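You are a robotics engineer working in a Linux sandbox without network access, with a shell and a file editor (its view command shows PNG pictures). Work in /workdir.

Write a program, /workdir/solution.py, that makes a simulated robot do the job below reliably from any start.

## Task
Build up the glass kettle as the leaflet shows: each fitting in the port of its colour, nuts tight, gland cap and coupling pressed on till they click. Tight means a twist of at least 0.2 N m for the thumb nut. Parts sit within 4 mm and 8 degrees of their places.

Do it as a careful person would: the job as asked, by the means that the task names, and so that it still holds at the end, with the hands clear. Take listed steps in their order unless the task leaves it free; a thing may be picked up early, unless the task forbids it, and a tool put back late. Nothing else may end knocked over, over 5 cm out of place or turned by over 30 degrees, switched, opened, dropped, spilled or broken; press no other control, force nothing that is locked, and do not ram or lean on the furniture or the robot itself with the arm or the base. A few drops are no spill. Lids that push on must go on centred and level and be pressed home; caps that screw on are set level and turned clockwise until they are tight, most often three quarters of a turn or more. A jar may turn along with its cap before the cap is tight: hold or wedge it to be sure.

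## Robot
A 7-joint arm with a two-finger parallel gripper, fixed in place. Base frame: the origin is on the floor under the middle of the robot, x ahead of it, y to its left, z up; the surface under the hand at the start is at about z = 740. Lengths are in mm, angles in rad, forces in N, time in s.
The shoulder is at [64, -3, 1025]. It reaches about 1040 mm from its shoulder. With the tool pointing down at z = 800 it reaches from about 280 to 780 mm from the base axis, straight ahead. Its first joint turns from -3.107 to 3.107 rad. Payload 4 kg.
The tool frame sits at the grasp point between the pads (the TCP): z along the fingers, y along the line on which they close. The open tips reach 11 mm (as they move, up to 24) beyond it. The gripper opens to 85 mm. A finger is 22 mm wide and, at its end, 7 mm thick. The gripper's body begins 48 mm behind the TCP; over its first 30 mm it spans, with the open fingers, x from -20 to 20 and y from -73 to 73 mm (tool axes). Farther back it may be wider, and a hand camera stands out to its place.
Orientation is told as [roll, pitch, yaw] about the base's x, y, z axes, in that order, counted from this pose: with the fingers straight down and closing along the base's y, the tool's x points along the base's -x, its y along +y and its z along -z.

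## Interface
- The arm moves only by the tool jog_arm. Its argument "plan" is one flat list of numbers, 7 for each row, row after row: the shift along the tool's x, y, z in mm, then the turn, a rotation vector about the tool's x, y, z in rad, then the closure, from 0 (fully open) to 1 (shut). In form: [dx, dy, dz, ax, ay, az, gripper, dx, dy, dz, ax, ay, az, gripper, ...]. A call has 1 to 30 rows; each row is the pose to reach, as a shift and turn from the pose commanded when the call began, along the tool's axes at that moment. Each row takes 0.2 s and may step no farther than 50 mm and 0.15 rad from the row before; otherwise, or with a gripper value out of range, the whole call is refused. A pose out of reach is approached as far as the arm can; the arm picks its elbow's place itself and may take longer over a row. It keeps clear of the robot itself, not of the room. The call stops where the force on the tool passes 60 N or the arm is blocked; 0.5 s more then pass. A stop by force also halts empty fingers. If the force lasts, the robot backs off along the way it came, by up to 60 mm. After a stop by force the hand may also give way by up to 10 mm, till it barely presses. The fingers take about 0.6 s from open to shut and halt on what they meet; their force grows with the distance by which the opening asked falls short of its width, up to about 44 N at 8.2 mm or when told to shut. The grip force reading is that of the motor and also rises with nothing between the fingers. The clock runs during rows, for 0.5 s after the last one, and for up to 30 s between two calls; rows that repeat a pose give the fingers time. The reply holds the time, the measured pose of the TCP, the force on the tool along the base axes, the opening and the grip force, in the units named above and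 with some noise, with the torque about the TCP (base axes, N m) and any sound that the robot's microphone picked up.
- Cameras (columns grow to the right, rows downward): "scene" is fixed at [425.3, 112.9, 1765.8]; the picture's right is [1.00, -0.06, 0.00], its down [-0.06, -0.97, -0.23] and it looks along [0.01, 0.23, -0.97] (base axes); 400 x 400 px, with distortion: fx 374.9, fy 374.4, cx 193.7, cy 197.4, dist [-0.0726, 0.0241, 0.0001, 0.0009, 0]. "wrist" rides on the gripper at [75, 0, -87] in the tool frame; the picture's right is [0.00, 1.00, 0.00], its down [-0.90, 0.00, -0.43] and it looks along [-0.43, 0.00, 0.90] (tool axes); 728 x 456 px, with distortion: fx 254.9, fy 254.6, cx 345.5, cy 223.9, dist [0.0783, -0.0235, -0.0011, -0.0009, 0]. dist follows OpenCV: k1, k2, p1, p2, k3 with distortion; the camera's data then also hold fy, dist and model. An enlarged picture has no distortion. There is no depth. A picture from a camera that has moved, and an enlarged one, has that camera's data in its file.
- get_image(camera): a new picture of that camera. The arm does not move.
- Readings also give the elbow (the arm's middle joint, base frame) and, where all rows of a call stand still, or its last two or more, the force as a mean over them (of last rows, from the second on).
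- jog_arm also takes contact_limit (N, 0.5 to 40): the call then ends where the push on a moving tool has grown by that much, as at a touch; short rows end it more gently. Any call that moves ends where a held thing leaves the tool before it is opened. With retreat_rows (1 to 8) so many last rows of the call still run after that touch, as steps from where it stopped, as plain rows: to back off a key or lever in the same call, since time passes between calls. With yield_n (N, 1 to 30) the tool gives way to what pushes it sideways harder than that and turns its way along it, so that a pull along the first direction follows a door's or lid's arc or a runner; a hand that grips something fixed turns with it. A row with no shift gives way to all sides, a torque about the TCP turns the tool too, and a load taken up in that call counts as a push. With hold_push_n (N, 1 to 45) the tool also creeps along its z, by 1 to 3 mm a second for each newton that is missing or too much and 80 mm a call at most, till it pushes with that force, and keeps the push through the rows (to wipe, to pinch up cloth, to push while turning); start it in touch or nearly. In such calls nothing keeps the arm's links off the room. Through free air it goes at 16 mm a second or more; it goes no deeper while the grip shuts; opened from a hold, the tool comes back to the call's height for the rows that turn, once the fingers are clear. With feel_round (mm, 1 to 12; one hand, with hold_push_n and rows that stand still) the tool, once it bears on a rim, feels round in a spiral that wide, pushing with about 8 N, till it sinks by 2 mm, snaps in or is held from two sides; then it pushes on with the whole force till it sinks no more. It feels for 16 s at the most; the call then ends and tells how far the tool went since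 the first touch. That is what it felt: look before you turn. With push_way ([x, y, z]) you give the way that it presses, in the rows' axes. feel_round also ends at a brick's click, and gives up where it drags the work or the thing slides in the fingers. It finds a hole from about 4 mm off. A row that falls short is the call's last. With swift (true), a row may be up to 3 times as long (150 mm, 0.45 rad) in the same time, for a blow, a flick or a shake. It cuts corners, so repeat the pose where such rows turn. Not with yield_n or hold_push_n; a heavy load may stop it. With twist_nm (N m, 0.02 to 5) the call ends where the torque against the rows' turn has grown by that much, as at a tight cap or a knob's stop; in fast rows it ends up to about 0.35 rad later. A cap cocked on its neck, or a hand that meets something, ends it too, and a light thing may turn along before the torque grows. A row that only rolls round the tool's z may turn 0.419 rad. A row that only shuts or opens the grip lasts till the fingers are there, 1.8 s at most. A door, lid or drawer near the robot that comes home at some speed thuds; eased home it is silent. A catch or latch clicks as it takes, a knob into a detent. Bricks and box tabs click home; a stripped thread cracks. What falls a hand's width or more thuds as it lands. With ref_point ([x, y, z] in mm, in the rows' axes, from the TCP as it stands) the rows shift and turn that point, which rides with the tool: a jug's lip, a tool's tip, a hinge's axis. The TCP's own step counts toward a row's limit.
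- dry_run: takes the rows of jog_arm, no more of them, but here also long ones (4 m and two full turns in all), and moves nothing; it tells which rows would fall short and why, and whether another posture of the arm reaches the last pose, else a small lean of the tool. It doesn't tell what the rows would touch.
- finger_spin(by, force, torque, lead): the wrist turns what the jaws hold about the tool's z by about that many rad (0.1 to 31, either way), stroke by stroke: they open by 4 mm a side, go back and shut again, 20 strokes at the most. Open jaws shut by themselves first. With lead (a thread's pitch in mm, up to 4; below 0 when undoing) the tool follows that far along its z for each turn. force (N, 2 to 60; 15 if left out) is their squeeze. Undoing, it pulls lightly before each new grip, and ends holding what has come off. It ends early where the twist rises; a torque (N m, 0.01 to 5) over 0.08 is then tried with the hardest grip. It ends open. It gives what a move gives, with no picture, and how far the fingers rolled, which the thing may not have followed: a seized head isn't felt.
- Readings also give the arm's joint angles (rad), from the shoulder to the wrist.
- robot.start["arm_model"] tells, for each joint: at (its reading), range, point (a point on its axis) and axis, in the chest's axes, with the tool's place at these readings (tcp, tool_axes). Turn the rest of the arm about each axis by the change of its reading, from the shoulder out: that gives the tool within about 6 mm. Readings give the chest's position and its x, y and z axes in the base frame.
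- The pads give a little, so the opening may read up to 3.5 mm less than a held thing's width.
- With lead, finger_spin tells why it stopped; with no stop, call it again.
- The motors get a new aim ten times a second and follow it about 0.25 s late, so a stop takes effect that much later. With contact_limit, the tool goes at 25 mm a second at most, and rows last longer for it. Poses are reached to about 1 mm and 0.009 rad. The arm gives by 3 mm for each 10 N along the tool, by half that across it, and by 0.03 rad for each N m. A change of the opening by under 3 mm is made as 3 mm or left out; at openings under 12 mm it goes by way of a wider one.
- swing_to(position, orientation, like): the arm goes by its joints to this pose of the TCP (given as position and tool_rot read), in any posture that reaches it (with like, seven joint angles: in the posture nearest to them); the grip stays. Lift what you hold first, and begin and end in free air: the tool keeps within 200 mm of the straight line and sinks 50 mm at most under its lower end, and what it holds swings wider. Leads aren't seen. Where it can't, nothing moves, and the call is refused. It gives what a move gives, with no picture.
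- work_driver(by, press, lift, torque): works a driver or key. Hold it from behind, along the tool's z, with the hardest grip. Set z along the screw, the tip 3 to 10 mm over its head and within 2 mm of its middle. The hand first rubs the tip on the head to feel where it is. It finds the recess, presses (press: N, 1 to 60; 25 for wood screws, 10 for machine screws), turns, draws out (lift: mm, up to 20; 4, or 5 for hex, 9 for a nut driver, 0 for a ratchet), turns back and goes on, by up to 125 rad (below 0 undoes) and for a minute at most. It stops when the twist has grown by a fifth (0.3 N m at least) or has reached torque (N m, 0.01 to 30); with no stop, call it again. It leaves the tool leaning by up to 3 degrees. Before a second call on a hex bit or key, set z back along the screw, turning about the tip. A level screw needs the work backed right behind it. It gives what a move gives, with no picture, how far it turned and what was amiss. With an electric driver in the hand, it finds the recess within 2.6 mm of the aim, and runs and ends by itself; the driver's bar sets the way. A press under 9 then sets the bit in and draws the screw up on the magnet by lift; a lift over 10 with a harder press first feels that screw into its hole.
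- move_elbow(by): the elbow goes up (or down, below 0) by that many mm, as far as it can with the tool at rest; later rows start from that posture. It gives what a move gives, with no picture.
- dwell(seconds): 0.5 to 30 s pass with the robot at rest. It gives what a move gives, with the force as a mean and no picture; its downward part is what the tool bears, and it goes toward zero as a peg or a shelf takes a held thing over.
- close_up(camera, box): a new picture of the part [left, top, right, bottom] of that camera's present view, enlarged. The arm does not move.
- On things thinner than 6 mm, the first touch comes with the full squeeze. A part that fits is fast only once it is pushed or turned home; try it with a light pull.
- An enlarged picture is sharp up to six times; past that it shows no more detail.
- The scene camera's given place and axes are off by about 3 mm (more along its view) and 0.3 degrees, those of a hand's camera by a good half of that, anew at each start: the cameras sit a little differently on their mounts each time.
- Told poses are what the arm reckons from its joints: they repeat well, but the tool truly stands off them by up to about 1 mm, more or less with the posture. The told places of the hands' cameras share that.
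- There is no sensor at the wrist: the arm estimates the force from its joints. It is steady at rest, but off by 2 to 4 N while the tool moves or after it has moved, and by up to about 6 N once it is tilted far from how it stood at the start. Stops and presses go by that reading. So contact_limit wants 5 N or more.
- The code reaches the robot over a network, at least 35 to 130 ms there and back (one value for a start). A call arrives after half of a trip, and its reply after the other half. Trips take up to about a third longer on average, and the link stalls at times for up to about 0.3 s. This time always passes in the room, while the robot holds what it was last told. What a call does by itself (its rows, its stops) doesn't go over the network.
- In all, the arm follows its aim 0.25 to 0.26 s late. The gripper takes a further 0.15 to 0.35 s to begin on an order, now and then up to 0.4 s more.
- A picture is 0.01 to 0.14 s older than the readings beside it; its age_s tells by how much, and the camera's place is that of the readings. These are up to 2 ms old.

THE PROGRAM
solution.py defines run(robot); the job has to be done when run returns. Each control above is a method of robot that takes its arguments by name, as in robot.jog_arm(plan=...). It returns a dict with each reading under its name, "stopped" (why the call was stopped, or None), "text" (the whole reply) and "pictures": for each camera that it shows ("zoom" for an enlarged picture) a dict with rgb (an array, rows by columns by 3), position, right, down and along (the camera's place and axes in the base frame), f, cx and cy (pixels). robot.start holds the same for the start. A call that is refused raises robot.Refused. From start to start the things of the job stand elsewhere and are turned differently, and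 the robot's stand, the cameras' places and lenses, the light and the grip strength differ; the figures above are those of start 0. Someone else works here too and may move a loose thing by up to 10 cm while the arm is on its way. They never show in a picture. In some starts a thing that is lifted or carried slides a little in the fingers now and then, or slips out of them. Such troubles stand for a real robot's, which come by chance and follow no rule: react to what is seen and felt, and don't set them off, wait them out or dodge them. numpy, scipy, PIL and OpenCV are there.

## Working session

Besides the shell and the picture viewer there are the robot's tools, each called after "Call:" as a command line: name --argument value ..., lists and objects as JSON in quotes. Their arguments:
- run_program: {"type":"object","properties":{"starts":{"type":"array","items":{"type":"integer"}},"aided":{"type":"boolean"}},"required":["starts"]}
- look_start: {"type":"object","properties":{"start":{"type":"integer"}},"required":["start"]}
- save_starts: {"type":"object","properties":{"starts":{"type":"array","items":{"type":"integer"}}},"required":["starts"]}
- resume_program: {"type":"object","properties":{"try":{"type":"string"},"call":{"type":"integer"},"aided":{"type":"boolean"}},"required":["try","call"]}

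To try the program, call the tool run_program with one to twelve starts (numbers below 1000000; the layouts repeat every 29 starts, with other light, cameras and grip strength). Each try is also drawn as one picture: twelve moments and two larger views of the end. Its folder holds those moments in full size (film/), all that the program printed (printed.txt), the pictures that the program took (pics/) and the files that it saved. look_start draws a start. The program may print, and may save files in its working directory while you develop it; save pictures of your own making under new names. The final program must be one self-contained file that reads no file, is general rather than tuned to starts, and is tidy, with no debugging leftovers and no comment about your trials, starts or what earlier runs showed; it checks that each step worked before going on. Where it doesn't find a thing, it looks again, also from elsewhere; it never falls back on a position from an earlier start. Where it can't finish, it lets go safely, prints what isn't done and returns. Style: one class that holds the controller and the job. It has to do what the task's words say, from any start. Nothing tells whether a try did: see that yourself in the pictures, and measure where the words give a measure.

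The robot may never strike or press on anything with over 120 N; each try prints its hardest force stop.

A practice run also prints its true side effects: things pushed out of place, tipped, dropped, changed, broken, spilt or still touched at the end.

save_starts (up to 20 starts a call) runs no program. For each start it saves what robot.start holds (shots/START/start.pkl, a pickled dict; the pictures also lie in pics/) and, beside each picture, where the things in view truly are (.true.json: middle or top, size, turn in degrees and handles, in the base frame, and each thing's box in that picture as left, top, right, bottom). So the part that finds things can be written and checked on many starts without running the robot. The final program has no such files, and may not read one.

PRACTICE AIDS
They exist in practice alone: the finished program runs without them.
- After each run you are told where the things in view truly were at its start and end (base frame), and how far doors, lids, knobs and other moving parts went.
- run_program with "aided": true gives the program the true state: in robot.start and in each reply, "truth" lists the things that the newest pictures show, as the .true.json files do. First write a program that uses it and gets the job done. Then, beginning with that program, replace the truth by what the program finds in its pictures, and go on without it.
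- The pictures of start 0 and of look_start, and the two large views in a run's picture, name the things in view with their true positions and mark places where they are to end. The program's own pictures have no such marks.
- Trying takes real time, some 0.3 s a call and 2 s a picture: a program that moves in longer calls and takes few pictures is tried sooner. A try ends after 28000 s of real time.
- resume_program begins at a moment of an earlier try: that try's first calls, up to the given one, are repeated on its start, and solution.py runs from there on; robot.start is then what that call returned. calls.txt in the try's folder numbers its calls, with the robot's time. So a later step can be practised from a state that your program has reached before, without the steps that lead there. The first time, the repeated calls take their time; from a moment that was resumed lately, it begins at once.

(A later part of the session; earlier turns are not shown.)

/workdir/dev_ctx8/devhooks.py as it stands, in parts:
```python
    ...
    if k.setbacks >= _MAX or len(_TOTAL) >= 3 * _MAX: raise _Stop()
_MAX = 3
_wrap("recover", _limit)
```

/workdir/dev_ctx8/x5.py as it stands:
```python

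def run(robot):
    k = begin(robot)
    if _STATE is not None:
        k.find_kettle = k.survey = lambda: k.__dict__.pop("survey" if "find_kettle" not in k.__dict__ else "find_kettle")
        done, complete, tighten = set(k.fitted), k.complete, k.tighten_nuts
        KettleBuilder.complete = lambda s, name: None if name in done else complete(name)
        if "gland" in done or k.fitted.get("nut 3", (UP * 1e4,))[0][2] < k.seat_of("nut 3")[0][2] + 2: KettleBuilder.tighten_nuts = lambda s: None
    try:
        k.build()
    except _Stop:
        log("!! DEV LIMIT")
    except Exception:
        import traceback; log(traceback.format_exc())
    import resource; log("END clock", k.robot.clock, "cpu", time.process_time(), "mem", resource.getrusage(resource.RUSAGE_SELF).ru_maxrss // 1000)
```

```bash
cd /workdir && cat dev/h_job.py
```

```text
    # ------------------------------------------------------------ planning a grip

    def seat_of(self, name):
        """The pose in which a part is fitted."""
        host, place = JOB[name][:2]
        return placed(self.fitted[host], place), self.fitted["kettle"][1]

    def hindrance(self, tool, width, points):
        """The drawback of coming down to a pose with the open hand, for want of room, and the opening to have.

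        The points are those of other parts; the scenery, which is known less well, counts as shrunk by the leeway.
        """
        shut = hand_boxes(width)
        if height_of(tool, shut) < 1.5 or height_of(tool, shut[8:]) < 8:
            return np.inf, OPEN
        whole = [(cloud - tool[0]) @ tool[1] for cloud in (points, self.scenery)]
        near = [cloud[np.abs(cloud - [0, 0, -10]).max(1) < 125] for cloud in whole]

        def gap(boxes, clouds, height=0.0):
            boxes = boxes + height * tool[1][2]
            return min(gap_between(boxes, clouds[0]), gap_between(boxes, clouds[1]) + self.leeway)

        shut_gap = gap(shut[:8], near)
        body = gap(shut[8:], whole) if shut_gap > 1 else 0.0
        for opening, drawback in ((width + 22, 0.0), (width + 14, 0.1), (width + 8, 0.4)) if body > 4 else ():
            boxes = hand_boxes(opening)
            open_gap = gap(boxes[:8], near)
            if open_gap > (0.5 if drawback > 0.1 else 2.5) and all(gap(boxes, whole, up) > 0.5 for up in (20, 45)):
                return drawback + 0.3 / min(open_gap, shut_gap) + 3 / body + 0.1 * self.leeway * (open_gap < 8), opening
        return np.inf, OPEN

    def plan(self, name, goals, way=0, drop=0, ignoring=None):
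        """The best grip that takes a loose part to one of the goals from so far above it, or None.

        The hand may let go of the part up to drop above the goal.
        """
        shape, pose, points = shape_of(name), self.loose[name], self.surfaces(name, ignoring)
        lying = abs(pose[1][2, 2]) < 0.95
        angles = azimuth(pose[1][2]) * lying + np.arange(0, 2 * np.pi, np.pi / (36 if lying or self.leeway else 12))
        rolls = [(roll, rolled(pose, roll)) for roll in angles]
        choices = []
        for grip in grips_of(shape):
            if compose(goals[0], grip["tool"])[1][2, 2] < 0.05 and not (way and grip["unfit"]):
                boxes, tools = hand_boxes(grip["width"]), [(roll, compose(at, grip["tool"])) for roll, at in rolls]
                choices += [(grip, roll, tool) for roll, tool in tools if tool[1][2, 2] < -0.3 and height_of(tool, boxes) > 1.5]
        if not choices:
            return None
        costs = self.awkwardness([tool for _, _, tool in choices], 60)
        costs += [grip["drawback"] + abs(tool[1][2, 1]) + 0.3 * (1 + tool[1][2, 2]) for grip, _, tool in choices]
        for position, axes in self.tried:
            costs += [np.linalg.norm(tool[0] - position) < 10 and np.abs(tool[1] - axes).max() < 0.3 for _, _, tool in choices]
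        best, endings = {"cost": np.inf}, {}
        for k in np.argsort(costs):
            grip, roll, tool = choices[k]
            if costs[k] + 0.25 >= best["cost"]:
                break
            key = (id(grip), roll * (name == "plate"))
            if key in endings and costs[k] + endings[key][0] >= best["cost"]:
                continue
            hindrance, opening = self.hindrance(tool, grip["width"], points)
            if costs[k] + hindrance >= best["cost"]:
                continue
            if key not in endings:
                endings[key] = self.ending(grip, [rolled(goal, key[1]) for goal in goals], way, drop, points)
            cost = costs[k] + hindrance + endings[key][0]
            if cost < best["cost"]:
                best = {"cost": cost, "on": compose(rolled((np.zeros(3), np.eye(3)), roll), grip["tool"]),
                        "width": grip["width"], "opening": opening, **endings[key][1]}
        return best if "on" in best else None

    def awkwardness(self, tools, height):
        """How awkward each tool pose and the one so far above it are for the arm."""
        return self.postures(tools + [above(tool, height) for tool in tools])[1].reshape(2, -1).mean(0)

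    def ending(self, grip, goals, way, drop, points):
        """The drawback and the details of the best way to bring a part in this grip to one of the goals."""
        tools = [compose(goal, grip["tool"]) for goal in goals]
        costs = self.awkwardness(tools, way + 70) + self.random.uniform(0, 0.2 * self.setbacks, len(tools))
        best = (np.inf, {})
        for short in np.arange(0, drop + 1, 4):
            for k in np.argsort(costs):
                if costs[k] + 0.04 * short + 0.1 >= best[0]:
                    break
                hindrance, opening = self.hindrance(above(tools[k], short), grip["width"], points)
                if costs[k] + 0.04 * short + hindrance < best[0]:
                    best = (costs[k] + 0.04 * short + hindrance,
                            {"goal": goals[k], "end": tools[k], "short": short, "release": opening})
        return best

    def plan_fitting(self, name, ignoring=None):
        way, safe, rest = JOB[name][2:]
        seat = above(self.seat_of(name), rest * (name not in SNAPPING))
        seats = [rolled(seat, angle) for angle in np.arange(1 if name == "plate" else 24) * np.pi / 12]
        return self.plan(name, seats, way, min(safe - 3, 12) * (name in SLIM), ignoring)

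    def plan_laying(self, name):
        """A plan that sets a loose part on a free spot within easy reach, as nearly upright as can be."""
        shape, points = shape_of(name), np.vstack([self.obstacles(name), self.loose[name][0]])
        spots = self.bare_spots[np.linalg.norm(self.bare_spots - self.fitted["kettle"][0], axis=1) < 400]
        room = cKDTree(points[:, :2]).query(spots[:, :2])[0]
        remote = np.maximum(np.abs(np.linalg.norm((spots - self.base)[:, :2], axis=1) - 520) - 90, 0)
        spots = spots[np.argsort(0.4 * remote - np.minimum(room, 110))[:60:4]]
        any_way, crosswise, aslant = np.arange(12) * np.pi / 6, (-1.5, -1.1, 1.1, 1.5), (-2.0, -0.6, 0.6, 2.0)
        stances = [(1, any_way), (0, crosswise), (0, aslant), (-1, any_way)]
        for stance, swerves in stances[1:3] if shape in SLIM else stances if shape in SQUAT + PLUGS else stances[:1]:
            goals = [resting_pose(shape, spot, azimuth(self.base - spot) + swerve, stance)
                     for spot in spots for swerve in swerves]
            goals = [goal for goal in goals if gap_between(box_of(shape), placed(inverse(goal), points)) > 12
                     and (shape in SLIM or stance > 0 or self.can_tip(name, goal, np.radians(45 - 90 * stance)))]
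            plan = goals and self.plan(name, goals, drop=4 * (shape in SQUAT))
            if plan:
                return plan

    def can_tip(self, name, pose, lean):
        """Whether a small part at this pose leaves room for a grip at this lean, which gives it a quarter turn."""
        grips = [grip for grip in grips_of(shape_of(name)) if np.isclose(grip["lean"], lean)]
        tools, points = [compose(pose, grip["tool"]) for grip in grips], self.surfaces(name)
        return any(np.isfinite(cost) and self.hindrance(tool, grip["width"], points)[0] < 1.2
                   for grip, tool, cost in zip(grips, tools, self.awkwardness(tools, 60)))

    def lying_on(self, name):
        """The loose parts that lie on this one or stand within it."""
        own = placed(self.loose[name], surface_of(shape_of(name)))
        if name == "ring":
            own = np.vstack([own, (own + self.loose[name][0]) / 2, self.loose[name][0]])
        tree, others = cKDTree(own[:, :2]), []
        for other, pose in self.loose.items():
            points = placed(pose, surface_of(shape_of(other)))
            distance, nearest = tree.query(points[:, :2])
            close = distance < 3
            if other != name and close.sum() > 3 and np.mean(points[close, 2] - own[nearest[close], 2]) > 3:
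                others.append(other)
        return others

    # ------------------------------------------------------------ taking and laying down

    def take(self, name, plan):
        """Measures a loose part closely and picks it up; returns False if it turns out to need another grip."""
        shape, expected = shape_of(name), compose(self.loose[name], plan["on"])
        self.opening = plan["opening"]
        outline = placed(self.loose[name], surface_of(shape))
        self.measure_loose(name, self.views_round(above(expected, 65), outline, 20, shape in SLIM))
        pose = self.loose[name]
        tool = compose(pose, plan["on"])
        tool = above(tool, max(1.6 - height_of(tool, hand_boxes(plan["width"])), 0))
        hindrance, opening = self.hindrance(tool, plan["width"], self.surfaces(name))
        if not np.isfinite(hindrance):
            if np.linalg.norm(tool[0] - expected[0]) > 2.5 or np.linalg.norm(turn_of(tool[1] @ expected[1].T)) > 0.06:
                return False
            opening = plan["opening"]
        self.opening = opening
        self.tried.append(tool)
        self.move(above(tool, 40))
        self.lower(above(tool, 8), tool)
        if self.tool[0][2] > tool[0][2] + 3:
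            self.miss(name)
            raise LookupError(f"the fingers can't get round the {name}")
        self.set_opening(plan["width"] - 9)
        if not -4 < self.width - plan["width"] < 2.5:
            self.miss(name)
            raise LookupError(f"the fingers missed the {name}")
        origin, axes = compose(inverse(self.tool), self.loose.pop(name))
        origin[1] = inverse(plan["on"])[0][1]
        axes = frame(axes[:, 2] * ([0, 1, 0] if abs(axes[1, 2]) > 0.7 else [1, 0, 1]), axes[:, 0])
        self.held = {"name": name, "pose": (origin, axes), "width": self.width, "from": pose, "opening": opening}
        if shape == "stirrer" and in_kettle(self.fitted["kettle"], pose):  # its blades have to pass the ring
            self.held["from"] = self.seat_of(name)
            self.follow([above(self.tool, 8), self.tool_for(above(self.seat_of(name), 35), self.tool)], step=10)
        self.rise(40, step=10)
        return True

    def lower(self, *tools):
        """Takes the hand down through these poses until it bears on something, giving way to pushes from the side."""
        aside = np.zeros(3)
        for position, axes in tools:
            while self.tool[0][2] > position[2] + 1:
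                before, force = self.tool[0][2], self.force
                step = 5 if before > position[2] + 14 else 2.5
                if not self.move((position + aside, axes), step=step, contact_limit=7.0)["stopped"]:
                    break
                push, gained = (self.force - force) * [1, 1, 0], before - self.tool[0][2]
                if np.linalg.norm(push) > 5:
                    aside += GIVE * push
                    self.move((self.tool[0] + GIVE * push, self.tool[1]))
                if gained < 2:
                    return

    def push_down(self, force, **options):
        """Pushes straight down with a force, from where the hand is."""
        rows = np.zeros((1 if options else 5, 6))
        return self.jog(rows, hold_push_n=force, push_way=(-self.tool[1][2]).tolist(), **options)

    def snap(self):
        """Pushes down harder and harder until something has clicked."""
        for force in (15.0, 25.0, 35.0, 45.0):
            if not self.clicked:
                self.push_down(force)
        if not self.clicked:
            self.jog([(*(-2.4 * self.tool[1][2]), 0, 0, 0)] * 3, contact_limit=20.0)

    def tool_for(self, goal, near, keyed=False):
        """The tool's pose that puts the held part at a goal; unless that is keyed, turned about like the one near."""
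        axes = goal[1] if keyed else frame(goal[1][:, 2], (near[1] @ self.held["pose"][1])[:, 0])
        return compose((goal[0], axes), inverse(self.held["pose"]))

    def let_go(self, opening):
        """Opens the fingers and draws them back."""
        self.held = None
        self.set_opening(opening)
        self.move((placed(self.tool, -35 * UP), self.tool[1]), step=10)

    def lay_down(self, goal, near, opening):
        """Lays the held part down at a pose on the bench."""
        tool = self.tool_for(goal, near)
        tool = above(tool, max(3.0 - height_of(tool, hand_boxes(self.width)), 0))
        self.travel(above(tool, 45))
        self.lower(above(tool, 8), above(tool, -2))
        self.loose[self.held["name"]] = (goal[0], self.tool[1] @ self.held["pose"][1])
        self.let_go(opening)

    def lay_aside(self, name):
        """Moves a loose part to a free spot, unless that was done often enough; returns whether there was a way to."""
        plan = self.moved.count(name) < 4 and self.plan_laying(name)
        if plan and self.take(name, plan):
            self.lay_down(plan["goal"], plan["end"], plan["release"])
            self.moved.append(name)
        return bool(plan)

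    def make_way_for(self, name):
        """Helps a part that no grip takes to its seat: moves it or a neighbour, or trusts the scenery less."""
        if self.leeway >= 6:
            middle = middle_of(shape_of(name), self.loose[name])
            neighbours = [other for other, pose in self.loose.items()
                          if other != name and np.linalg.norm(middle_of(shape_of(other), pose) - middle) < 130]
            if self.lay_aside(name) or any(self.plan_fitting(name, ignoring=other) and self.lay_aside(other)
                                           for other in neighbours):
                return
        self.leeway += 3
        if self.leeway > 18:
            self.leeway = 0.0
            self.miss(name)
            raise LookupError(f"there is no way to take the {name}")

    # ------------------------------------------------------------ fitting

    def measure_seat(self, name, views):
        """The seat of a part as the views show it, or None."""
        shape, (host, place), seat = shape_of(name), JOB[name][:2], self.seat_of(name)
        if shape == "nut":
            stud, support = self.measure("stud", seat, views, 2.0, 0.05, within="kettle")
            seat, support = stud, support * (np.linalg.norm(stud[0] - seat[0]) < 2.5)
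        elif shape == "coupling":
            seat, support = self.measure_shaft(views, 2.5)
        else:
            pose, support = self.measure(host, self.fitted[host], views, 3.0, 0.1, roll=0.01)
            seat = (placed(pose, place), pose[1] if shape == "plate" else seat[1])
            if support > 0.25 and host in ("kettle", "plate"):
                self.shift_kettle(host, pose)
        if shape == "gland" and support > 0.25:
            self.measure_shaft(views, 4.0)
        return standing(seat) if support > 0.25 else None

    def line_up(self, name, plan):
        """Measures the held part and its seat and brings the one over the other; returns the seat."""
        (host, _, way), keyed = JOB[name][:3], name == "plate"
        border, steep = 100 if host == "kettle" and name not in NUTS else 60, plan["end"][1][2, 2] < -0.65
        seat, views = self.seat_of(name), []
        if steep and self.step_aside(above(self.tool_for(seat, plan["end"], keyed), way + 28)):
            views.append(self.picture(seat[0] + way * UP, border))
            self.measure_held()
            self.travel(above(self.tool_for(seat, plan["end"], keyed), way + 28))
            seat = self.measure_seat(name, views + [self.picture(seat[0] + way * UP, border)])
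            if seat:
                return seat
        seat = self.measure_seat(name, self.look_down_on(self.seat_of(name)[0] + way * UP, border, True))
        if not seat:
            self.follow_kettle()
            seat = self.measure_seat(name, self.look_down_on(self.seat_of(name)[0] + way * UP, border, True))
        if not seat:
            raise LookupError(f"the {host} isn't where it was")
        self.travel(above(self.tool_for(seat, plan["end"], keyed), way + 28))
        self.measure_held()
        return seat

    def insert(self, name, plan):
        """Lowers the held part into its seat, feeling for the way in if it catches; returns whether it is in."""
        way, safe, rest = JOB[name][2:]
        seat = self.line_up(name, plan)
        shaft_top = placed(self.fitted["stirrer"], 180 * UP) if name in ("plate", "gland") else seat[0]
        tool, end = self.tool_for(seat, plan["end"], name == "plate"), rest + plan["short"]
        entry = (tool[0] + (shaft_top - seat[0]) * [1, 1, 0], tool[1])
        path = [above(entry, way + 3), above(entry, way - 6), above(tool, max(way - 16, end)), above(tool, end + 6),
                above(tool, end if plan["short"] else end - 5)]
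        self.move(above(entry, way + 12))
        self.clicked = False
        for hop in (0.0, 4.0, -8.0):
            if hop and name == "stirrer":  # feeling round would lever it out of the fingers
                aside = (self.tool[0] + hop * unit(np.cross(self.tool[1][:, 1], UP)), self.tool[1])
                self.follow([above(self.tool, 4), above(aside, 4)])
            elif hop:
                self.push_down(16.0, feel_round=4.0)
            if hop:
                path = [(position + (self.tool[0] - position) * [1, 1, 0], axes) for position, axes in path]
            if self.tool[0][2] > tool[0][2] + end + 3:
                self.lower(*path)
            if self.tool[0][2] < tool[0][2] + safe:
                for force in (16.0, 28.0)[:1 + (name in PLUGS)]:
                    if self.tool[0][2] > tool[0][2] + end + 2 and name not in NUTS:
                        self.push_down(force)
                return True
        self.rise(way + 20 - self.tool[0][2] + tool[0][2], step=8)
        return False

    def press(self, name, force):
        """Presses a fitted part home with the finger tips."""
        top = placed(self.fitted[name], length_of(name) * UP)
        self.opening = 13.0 if name in ("gland", "cap", "funnel", "condenser") else 0.0
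        points, yaw = self.obstacles(name, "stirrer"), azimuth(top - self.base) + np.pi
        tools = [(top + finger_reach(self.opening) * UP, tool_down(yaw + angle)) for angle in np.linspace(-1.6, 1.6, 13)]
        costs = self.awkwardness(tools, 50) + [3 / max(self.room_at(above(tool, -5), points), 0.1) for tool in tools]
        tool = tools[np.argmin(costs + 0.05 * np.abs(np.arange(13) - 6))]
        self.travel(above(tool, 40))
        self.lower(above(tool, 26), above(tool, 5), above(tool, -8))
        if name in SNAPPING:
            self.snap()
        else:
            self.push_down(force)
        self.rise(55, step=10)

    def check(self, name, height=0.0):
        """Measures a part that should stand so high over its seat; returns by how much more it stands, or None."""
        shape, seat = shape_of(name), self.seat_of(name)
        expected = above(seat, height)
        outline = placed(expected, surface_of(shape))
        views = self.look_down_on(outline[outline[:, 2] > self.fitted["kettle"][0][2] + 95], 20)
        if shape == "stirrer":
            self.fitted[name] = seat
            top, support = self.measure_shaft(views, 11.0, 0.5)
            return top[0][2] - seat[0][2] - SHAFT_FOOT if support > 0.35 else None
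        tilt = 0.03 if shape in ("ring", "plate", "funnel", "condenser") else 0.0005
        pose, support = self.measure(name, expected, views, 2.0, 6.0, tilt)
        if support < 0.35 or np.linalg.norm((pose[0] - seat[0])[:2]) > 3.5 or tilt_of(pose) > 0.06:
            return None
        proud = pose[0][2] - expected[0][2]
        self.fitted[name] = pose if shape == "nut" or proud > 2.2 else above(pose, -proud)
        if shape == "plate":
            self.fitted["stirrer"] = self.seat_of("stirrer")
            self.measure_shaft(views, 5.0)
        return proud

    def fit_part(self, name):
        """Makes one attempt to get a part into its seat, or clears the way for one; returns whether the part sits."""
        if name not in self.loose:
            self.look_for(name)
        if any(self.lay_aside(other) for other in self.lying_on(name)):
            return False
        plan = self.plan_fitting(name)
        if not plan:
            self.make_way_for(name)
            return False
        if not self.take(name, plan):
            return False
        if not (self.insert(name, plan) or self.insert(name, plan)):
            raise LookupError(f"the {name} doesn't go in")
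        if name in SNAPPING:
            self.snap()
        self.fitted[name] = compose(self.tool, self.held["pose"])
        self.let_go(plan["release"])
        if name in SNAPPING and not self.clicked:
            self.press(name, 45.0)
        proud = self.check(name, JOB[name][4] * (name in NUTS))
        if proud is None:
            self.follow_kettle()
            proud = self.check(name, JOB[name][4] * (name in NUTS))
        for force in () if name in ("ring", "stirrer", "plate") + NUTS else (22.0, 42.0):
            if proud is not None and proud > 2.2:
                self.press(name, force)
                proud = self.check(name)
        if proud is None or abs(proud) > 3:
            raise LookupError(f"the {name} doesn't sit in its place")
        return True

    def screw(self, name, most, twist):
        """Turns a nut clockwise by at most an angle; returns whether it resisted a fresh stroke with this twist (N m)."""
        foot, lowest = self.fitted[name][0], self.seat_of(name)[0][2]
        self.opening = 36.0
        tool = (foot + 29.5 * UP, tool_down(azimuth(foot - self.base) + np.pi))
        self.travel(above(tool, 30))
        self.lower(tool)
        tight = False
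        while most > 0.3 and not tight:
            self.roll(self.joints[6] - 2.0)
            self.move((foot + 29.5 * UP, frame(-UP, self.tool[1][:, 0])))
            self.set_opening(15)
            if abs(self.width - 25.5) > 3:
                raise RuntimeError(f"the {name} isn't on its stud")
            angle, before = min(max(most, 2.0), 4.0), self.tool[1]
            lead = min(THREAD_PITCH / (2 * np.pi), max(foot[2] - lowest, 0) / angle)
            if self.roll(angle, lead * angle, twist_nm=twist)["stopped"]:
                angle = wrap(turn_of(before.T @ self.tool[1])[2] - 2) + 2
                tight = angle < 1.5
            foot, most = foot - lead * angle * UP, most - angle
            self.set_opening(36)
        self.fitted[name] = (foot, self.fitted[name][1])
        self.rise(35, step=15)
        return tight

    def tighten_nuts(self):
        """Runs all nuts down onto the plate, then tightens them in turn, twice round."""
        for name in NUTS:
            left = self.fitted[name][0][2] - self.seat_of(name)[0][2]
            self.screw(name, (left - 0.6) / THREAD_PITCH * 2 * np.pi, 0.5)
        for most in (16.0, 4.0):
            for name in NUTS:
                if not (self.screw(name, most, 0.3) or self.screw(name, 12.0, 0.22)):
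                    raise RuntimeError(f"the {name} doesn't come tight")
        for name in NUTS:
            proud = self.check(name)
            if proud is None or proud > 2.5:
                raise RuntimeError(f"the {name} isn't down on the plate")

    # ------------------------------------------------------------ the job

    def recover(self):
        """After a setback: puts back what the hand holds, and draws it clear."""
        if self.held:
            self.lay_down(self.held["from"], compose(self.held["from"], inverse(self.held["pose"])), self.held["opening"])
        else:
            self.set_opening(max(self.width + 8, 40))
            self.rise(40, contact_limit=15.0)
        if self.strayed:
            self.strayed = False
            self.follow_kettle()

    def complete(self, name):
        """Fits a part, trying again after setbacks."""
        self.setbacks, self.leeway, self.moved, self.tried, troubled = 0, 0.0, [], [], False
        for _ in range(40):
            if self.setbacks > 7:
                break
            try:
                if troubled:
                    self.recover()
                troubled = False
                if self.fit_part(name):
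                    return
            except LookupError as setback:
                print(f"Trying again: {setback}.")
                self.setbacks, troubled = self.setbacks + 1, True
                if name in self.fitted:
                    self.loose[name] = self.fitted.pop(name)
        raise RuntimeError(f"the {name} can't be fitted")

    def build(self):
        try:
            self.find_kettle()
            self.survey()
            if any(name in SLIM for name in self.unseen()):
                self.setbacks += 1
                self.survey()
            for name in JOB:
                self.complete(name)
                if name == NUTS[-1]:
                    self.tighten_nuts()
            print("The kettle is built up.")
        except (RuntimeError, LookupError, self.robot.Refused) as trouble:
            print(f"Stopped: {trouble}. Not fitted: {', '.join(name for name in JOB if name not in self.fitted)}.")
            with contextlib.suppress(LookupError, self.robot.Refused):
                self.recover()
        self.rise(60, contact_limit=15.0)
```

```bash
cd /workdir && sed -i 's/^_MAX = 3/_MAX = 7/' dev/devhooks.py && cat dev/mock.py && cat dev/t23.py && python3 build.py dev/x5.py && (time OMP_NUM_THREADS=1 python3 dev/mock.py 98 97 2>&1 | tail -40)
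```

```text
# logic smoke test: fake kinematic robot + perfect vision, from a survey state.  usage: mock.py START [...]
exec(open('/workdir/dev/t23.py').read().split("if __name__")[0])
import traceback,warnings; warnings.simplefilter('ignore')
def where(): return '>'.join(f.name for f in traceback.extract_stack()[2:-2] if f.name not in ('tr','t','follow','jog','move','complete'))
class Fake:
    class Refused(Exception): pass
    def __init__(s,k): s.k=k; s.tool=k.tool; s.q=k.joints; s.w=85.; s.t=0; s.n=0; s.least=99; s.worst=None
    def reply(s,stopped=None,**kw):
        s.n+=1
        return dict({'position':s.tool[0],'tool_rot':Rotation.from_matrix(s.tool[1]@TOOL_DOWN).as_euler('xyz'),'joint angles':s.q,'width':s.w,'contact_force':[0,0,0],'ft_torque':[0,0,0],'stopped':stopped},**kw)
    def jog_arm(s,plan,**o):
        rows=np.reshape(plan,(-1,7)); assert 1<=len(rows)<=30; ref=s.tool; last=np.zeros(6); s.t+=.2*len(rows)+.6
        for r in rows:
            assert np.linalg.norm(r[:3]-last[:3])<=50.01 and np.linalg.norm(turn_of(turn(r[3:6])@turn(last[3:]).T))<=(.42 if abs(r[3:5]).max()<1e-9 else .151),(r,last); last=r[:6]
            t=compose(ref,(r[:3],turn(r[3:6]))); q,m=s.k.solve(t[0][None],t[1][None],s.q[None])
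            if m[0]<-.5: print('   unreachable',t[0],s.q.round(2),where(),list(s.k.fitted)[-1]); return s.reply('fell short')
            if ((q[0]<s.k.limits[:,0])|(q[0]>s.k.limits[:,1])).any(): print('   limit',q[0].round(2),where(),list(s.k.fitted)[-1])
            s.tool,s.q=t,q[0]
            if s.k.travelling:
                room=s.k.room_at(t,s.k.surfaces())
                if room<s.least: s.least,s.worst=room,(s.k.held and s.k.held['name'],t[0].round())
        s.w=85*(1-rows[-1,6])
        if s.k.gripping: s.w=max(s.w,s.k.gripping)
        if s.k.held: s.w=s.k.held['width']
        return s.reply('twist' if 'twist_nm' in o and o['twist_nm']<.4 and False else None,heard='snap' if 'hold_push_n' in o else None)
    def swing_to(s,position,orientation,like):
        s.tool=(np.array(position),Rotation.from_euler('xyz',orientation).as_matrix()@TOOL_DOWN); s.q=np.array(like); s.t+=3; return s.reply()
def mock(k):
    k.robot=Fake(k); k.gripping=0; k.travelling=False
    k.picture=lambda *a,**kw: dict(k.camera_at(k.tool))
    k.measure=lambda name,pose,*a,**kw:(pose,.8)
    k.judge=lambda name,pose,views:(1.,pose)
    k.measure_held=lambda:None
    k.find_kettle=k.survey=lambda:None
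    take,travel=k.take,k.travel
    def t(name,plan):
        k.gripping=plan['width']; r=take(name,plan); k.gripping=0; return r
    def tr(tool):
        k.travelling=True; r=travel(tool); k.travelling=False; return r
    k.take,k.travel=t,tr
    k.tighten_nuts=lambda:k.fitted.update({n:k.seat_of(n) for n in NUTS})
    return k
if __name__=='__main__':
  KettleBuilder(type('R',(),{'start':load('/workdir/shots/0/start.pkl')})).obstacles()
  for s in sys.argv[1:]:
    k=mock(state(f'*_start{s}/state_*survey.pkl')); t0=time.process_time(); k.build()
    print(s,'calls',k.robot.n,'time %.0f'%k.robot.t,'least room %.1f'%k.robot.least,k.robot.worst,'cpu %.0f'%(time.process_time()-t0),flush=True)
# offline planning from survey states
exec(open('/workdir/dev/dbg.py').read())
exec(''.join(open(f).read() for f in sorted(glob.glob('/workdir/dev/[f-h]_*.py'))))
def state(pat):
    n,d=load(sorted(glob.glob('/workdir/runs/'+pat))[0]); k=KettleBuilder.__new__(KettleBuilder); k.__dict__.update(dict(moved=[],tried=[],leeway=0.),**d); return k
def show(k,name,r):
    return "%s:%s"%(name[:4], ("%.1f/l%.0f/o%.0f/r%.0f/s%d" % (r["cost"], np.degrees(np.arccos(np.clip(-r["on"][1][2, 2],-1,1))), r["opening"]-r["width"], r["release"]-r["width"], r["short"])).replace('/o22','').replace('/r22','').replace('/s0','').replace('/l0','') if r else 'NONE')
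if __name__=='__main__':
  for s in sys.argv[1:]:
    k=state(f'*_start{s}/state_*survey.pkl'); out=[]; t0=time.process_time()
    for name in JOB:
        if name in k.loose:
            on=k.lying_on(name)
            for k.leeway in np.arange(0,19,3.):
                r=k.plan_fitting(name); tag=''
                if not r and k.leeway>=6: r=k.plan_laying(name); tag='LAY'
                if r: break
            out.append(show(k,name,r)+(str(on) if on else '')+(' <<%s %d>>'%(tag,k.leeway) if k.leeway else ''))
            k.loose.pop(name)
        else: out.append(name+' UNSEEN')
        k.fitted[name]=k.seat_of(name)
    print(s,int(s)%29,' '.join(out),'cpu %.0f'%(time.process_time()-t0),flush=True)
The kettle is built up.
   unreachable [ 456.369  464.889 1132.011] [ 0.86  0.85  0.    0.37 -0.    1.92  0.  ] rise nozzle
98 calls 387 time 593 least room -3.0 ('stirrer', array([275., 646., 847.])) cpu 36
The kettle is built up.
97 calls 377 time 574 least room 0.9 ('thermometer', array([ 456.,  -85., 1013.])) cpu 37
real	1m14.463s
user	1m13.746s
sys	0m0.124s
```

```bash
cd /workdir && cat dev/e_scenery.py
```

```text
# ---------------------------------------------------------------- the other things on the bench

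LEVELS = np.arange(0.0, 290.0, 6.0)
UNSEEN_HEIGHT = 280.0


def silhouettes(view, parts, margin=3.0):
    """Mask of the pixels that these parts cover."""
    mask = np.zeros(view["rgb"].shape[:2], np.uint8)
    circle = heading(np.arange(24) * np.pi / 12)
    for shape, pose in parts:
        faces = body_of(shape)
        faces[:, [2, 4]] += margin + 5 * (shape in ("funnel", "condenser"))
        for x, y, r0, h0, r1, h1, _ in faces:
            rims = np.vstack([[x, y, h0 - margin] + r0 * circle, [x, y, h1 + margin] + r1 * circle])
            pixels = np.clip(project(view, placed(pose, rims))[0], -2e4, 2e4)
            cv2.fillConvexPoly(mask, cv2.convexHull(pixels.astype(np.int32)), 1)
    return mask


def height_map(views, grid, parts):
    """How high things other than the known parts stand.

    Nothing stands where a view sees past onto the mat; below that, a thing's top is where the views agree best.
    Returns the heights and where the mat lies bare.
    """
    evidence = []
    for view in views:
        maps = colour_maps(dict(view))
        mat = (maps[..., MAT_MAP].astype(int) + maps[..., BLUE_MAT_MAP] > 150).astype(np.uint8)
        mat = cv2.erode(cv2.morphologyEx(mat, cv2.MORPH_CLOSE, np.ones((3, 3))), np.ones((3, 3)))
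        telling = open_part(view) * (1 - silhouettes(view, parts))
        grey = cv2.GaussianBlur(np.log(view["rgb"] @ view["gains"] / 60 + 1), (0, 0), view["f"] / 220)
        evidence.append(np.uint8(70 * np.dstack([open_part(view), telling, mat * telling, grey * telling]) + 0.5))
    heights = np.zeros(grid[2][::-1], np.float32)
    covered, least = np.ones(heights.shape, bool), np.full(heights.shape, np.inf)
    for level in LEVELS:
        layers = np.stack([rectify(view, image, grid, level) for view, image in zip(views, evidence)])
        seen, telling, mat, grey = layers.transpose(3, 0, 1, 2) / np.float32(70)
        count = telling.sum(0)
        covered &= mat.sum(0) < 0.6 + 0.1 * count
        if level == 0:
            front = ndimage.median_filter(ndimage.binary_opening(~covered, np.ones((5, 5))).argmax(0), 61)
            bench = np.arange(len(heights))[:, None] >= front
            bare = ~covered & bench
            covered &= count > 0.25 * seen.sum(0)
            heights[seen.sum(0) < 1.5] = UNSEEN_HEIGHT
        spread = np.abs(grey - telling * grey.sum(0) / (count + 1e-3)).sum(0)
        discord = ((cv2.GaussianBlur(spread, (0, 0), 4) + 0.03)
                   / (cv2.GaussianBlur(np.maximum(count - 1, 0), (0, 0), 4) + 0.1) - level / 1e4)
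        better = covered & (discord < least) & (count > 1.5)
        heights[better], least[better] = level, discord[better]
    return ndimage.grey_opening(ndimage.median_filter(heights, 3) * bench, (2, 2)), bare


def points_of(heights, grid):
    """Points on the tops and the walls of a height map."""
    rows, columns = np.indices(heights.shape)
    lowest = ndimage.minimum_filter(heights, 3)
    points = []
    for drop in np.arange(0, LEVELS[-1], 18):
        wall = (heights - drop > lowest) & ((drop == 0) | ((rows + columns) % 3 == 0))
        taken = wall | ((heights > 0) & (drop == 0) & (rows % 5 == 0) & (columns % 5 == 0))
        points.append(grid_points(grid, rows[taken], columns[taken], heights[taken] - drop - 3))
    return np.vstack(points)


# ---------------------------------------------------------------- the job and its grips

# In the leaflet's order: what takes the part, its foot's place there, and three heights above that place:
# where its way in begins, below which it is safely in, and where it first meets resistance.
JOB = {
    "ring": ("kettle", (0, 0, 100), 24, 3, 2),
    "stirrer": ("kettle", (0, 0, 26), 90, 8, 0),
    "plate": ("kettle", (0, 0, 112), 94, 4, 0),
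    "nut 1": ("kettle", STUDS[0] + 122 * UP, 18, 11, 7.5),
    "nut 2": ("kettle", STUDS[1] + 122 * UP, 18, 11, 7.5),
    "nut 3": ("kettle", STUDS[2] + 122 * UP, 18, 11, 7.5),
    "gland": ("plate", (0, 0, 22.5), 71.5, 13, 0),
    "cap": ("gland", (0, 0, 37), 34.5, 12, 7),
    "coupling": ("stirrer", (0, 0, 165), 15, 11, 7.5),
    "pocket": ("plate", PORTS[RED] - 42 * UP, 68, 15, 0),
    "thermometer": ("pocket", (0, 0, 12), 72, 40, 0),
    "funnel": ("plate", PORTS[YELLOW] - 8 * UP, 34, 15, 0),
    "stopper": ("funnel", (0, 0, 115), 14, 9, 0),
    "condenser": ("plate", PORTS[BLUE] + 4 * UP, 22, 15, 0),
    "nozzle": ("condenser", (0, 0, 112), 14, 9, 0),
}
NUTS = ("nut 1", "nut 2", "nut 3")
SNAPPING = ("cap", "coupling")
PLUGS = ("gland", "stopper", "nozzle")
SLIM = ("stirrer", "pocket", "thermometer", "funnel", "condenser")
SQUAT = ("nut", "cap", "coupling")
THREAD_PITCH = 1.25

# Sections that the pads may take: lowest and highest point, radius, and the drawback of holding there.
SECTIONS = {
    "ring": ((2, 12, 8, 0),), "stirrer": ((140, 178, 5, 0), (110, 150, 5, 0), (80, 120, 5, 0), (50, 90, 5, 0.2)),
    "plate": ((26, 44, 13.4, 0),), "nut": ((2, 17, 12.7, 0),), "gland": ((21, 37, 13, 0),), "cap": ((0, 13, 13, 0),),
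    "coupling": ((3, 22, 11, 0),), "pocket": ((68, 84, 12, 0), (49, 65, 9, 0.6)),
    "thermometer": ((78, 90, 17, 0), (25, 60, 2.5, 0.6)), "funnel": ((72, 103, 17, 0.1), (111, 129, 12, 0)),
    "stopper": ((14, 28, 11, 0),), "condenser": ((107, 126, 12, 0), (52, 78, 16, 0.6)), "nozzle": ((14, 27, 11, 0),),
}


def on_pads(points, width):
    """Which points in the tool frame lie safely between the pads."""
    behind_tip = finger_reach(width) - points[:, 2]
    return (np.abs(points[:, 0]) <= 11) & (behind_tip >= 2.5) & (behind_tip <= 38)


def footings(shape, section, lean, axis, outward):
    """Places in the tool frame for the foot of a part that is held by a section, each with its drawback."""
    low, high, radius = section
    tip, slim = finger_reach(2 * radius) * UP, shape in SLIM
    corner, feet = np.array([11 * np.sign(outward[0]), 0, 0]), []
    if lean < (1.6 if slim else 0.8):
        feet += [(tip + np.sin(lean) * (10 * outward - 11 * axis) - (low + rise) * axis, 0.0) for rise in (1.5, 3.5, 5.5)]
    for bite in ((6, 8, 10, 14, 20) if slim else (radius - 2.7, radius + 1)) if lean > (0.3 if slim else 0.6) else ():
        line = tip - corner + bite * outward + np.arange(-40, 40)[:, None] * axis
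        middle = line[on_pads(line, 2 * radius)].mean(0)
        places = [(low + high) / 2 + rise for rise in (0, 3.5)]
        if not slim and abs(lean - np.pi / 2) > 0.1:  # the fingers just clear what the part stands on
            places.append((low + 1.0 if lean < 1 else length_of(shape) - 2.7) - (tip + corner - middle) @ axis)
        feet += [(middle - place * axis, 3 / bite - 0.15) for place in places]
    return feet


@lru_cache(maxsize=None)
def grips_of(shape):
    """Ways to hold a shape, each with its drawback, the tool's pose on it, the width and the tool's lean to it.

    A grip that hides the part from the camera or covers its foot is unfit to bring it to its seat.
    """
    grips, slim = [], shape in SLIM
    leans = np.radians((0, 15, 30, 45, 90, 135) + ((60, 75) if slim else (180,)))
    for (low, high, radius, flaw), lean, side in itertools.product(SECTIONS[shape], leans, (1, -1)):
        width, axis = 2 * radius, np.array([-side * np.sin(lean), 0, -np.cos(lean)])
        outward = np.array([side * np.cos(lean), 0, -np.sin(lean)])
        for foot, shallow in footings(shape, (low, high, radius), lean, axis, outward) if lean or side > 0 else ():
            touch = on_pads(foot + np.arange(low, high)[:, None] * axis, width).sum()
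            part = (foot + [0, 52 * (shape == "ring"), 0], frame(axis, outward))
            free = shape == "ring" or gap_between(hand_boxes(width + 1), placed(part, surface_of(shape))) > 0
            if free and touch >= (5 if slim else 3):
                drawback = flaw + shallow + 5 / min(touch, 18) + (0.4 if slim else 1.0) * lean + 0.3 * (side < 0)
                if shape == "stirrer":  # it is heavy enough to sag in the fingers
                    overhang = abs((finger_reach(width) * UP - foot) @ axis - 82)
                    drawback += overhang * np.sin(lean) * (0.01 + 0.1 * shallow)
                grips.append({"drawback": drawback, "tool": inverse(part), "width": width, "lean": lean,
                              "unfit": side < 0 and lean > 0.3 and slim})
    for side in (1, -1) if shape in SQUAT + PLUGS else ():  # by its two ends, to fetch it from beside something
        width, axis = length_of(shape), np.array([0.0, side, 0.0])
        foot = (finger_reach(width) - SECTIONS[shape][0][2] + 2.7) * UP - axis * width / 2
        grips.append({"drawback": 2.5, "tool": inverse((foot, frame(axis, -UP))), "width": width, "lean": np.pi / 2,
                      "unfit": True})
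    return grips


def resting_pose(shape, middle, direction, stance):
    """How a part rests on the bench: upright (1), upside down (-1) or lying (0) with its top towards a direction."""
    axes = stance * UP[None] if stance else unit(heading(direction) + np.linspace(-0.3, 0.3, 61)[:, None] * UP)
    feet = np.r_[middle[:2], TABLE_Z] - axes * length_of(shape) / 2
    lowest = lowest_point(shape, feet, axes)
    return feet[lowest.argmax()] - lowest.max() * UP, frame(axes[lowest.argmax()], UP + heading(direction) / 9)


def standing(pose):
    """The pose set exactly upright."""
    return pose[0], frame(UP, pose[1][:, 0])


def tilt_of(pose):
    return angle_between(pose[1][:, 2], UP)


def above(pose, height):
    return pose[0] + height * UP, pose[1]


def rolled(pose, angle):
    return pose[0], pose[1] @ turn(UP * angle)
```

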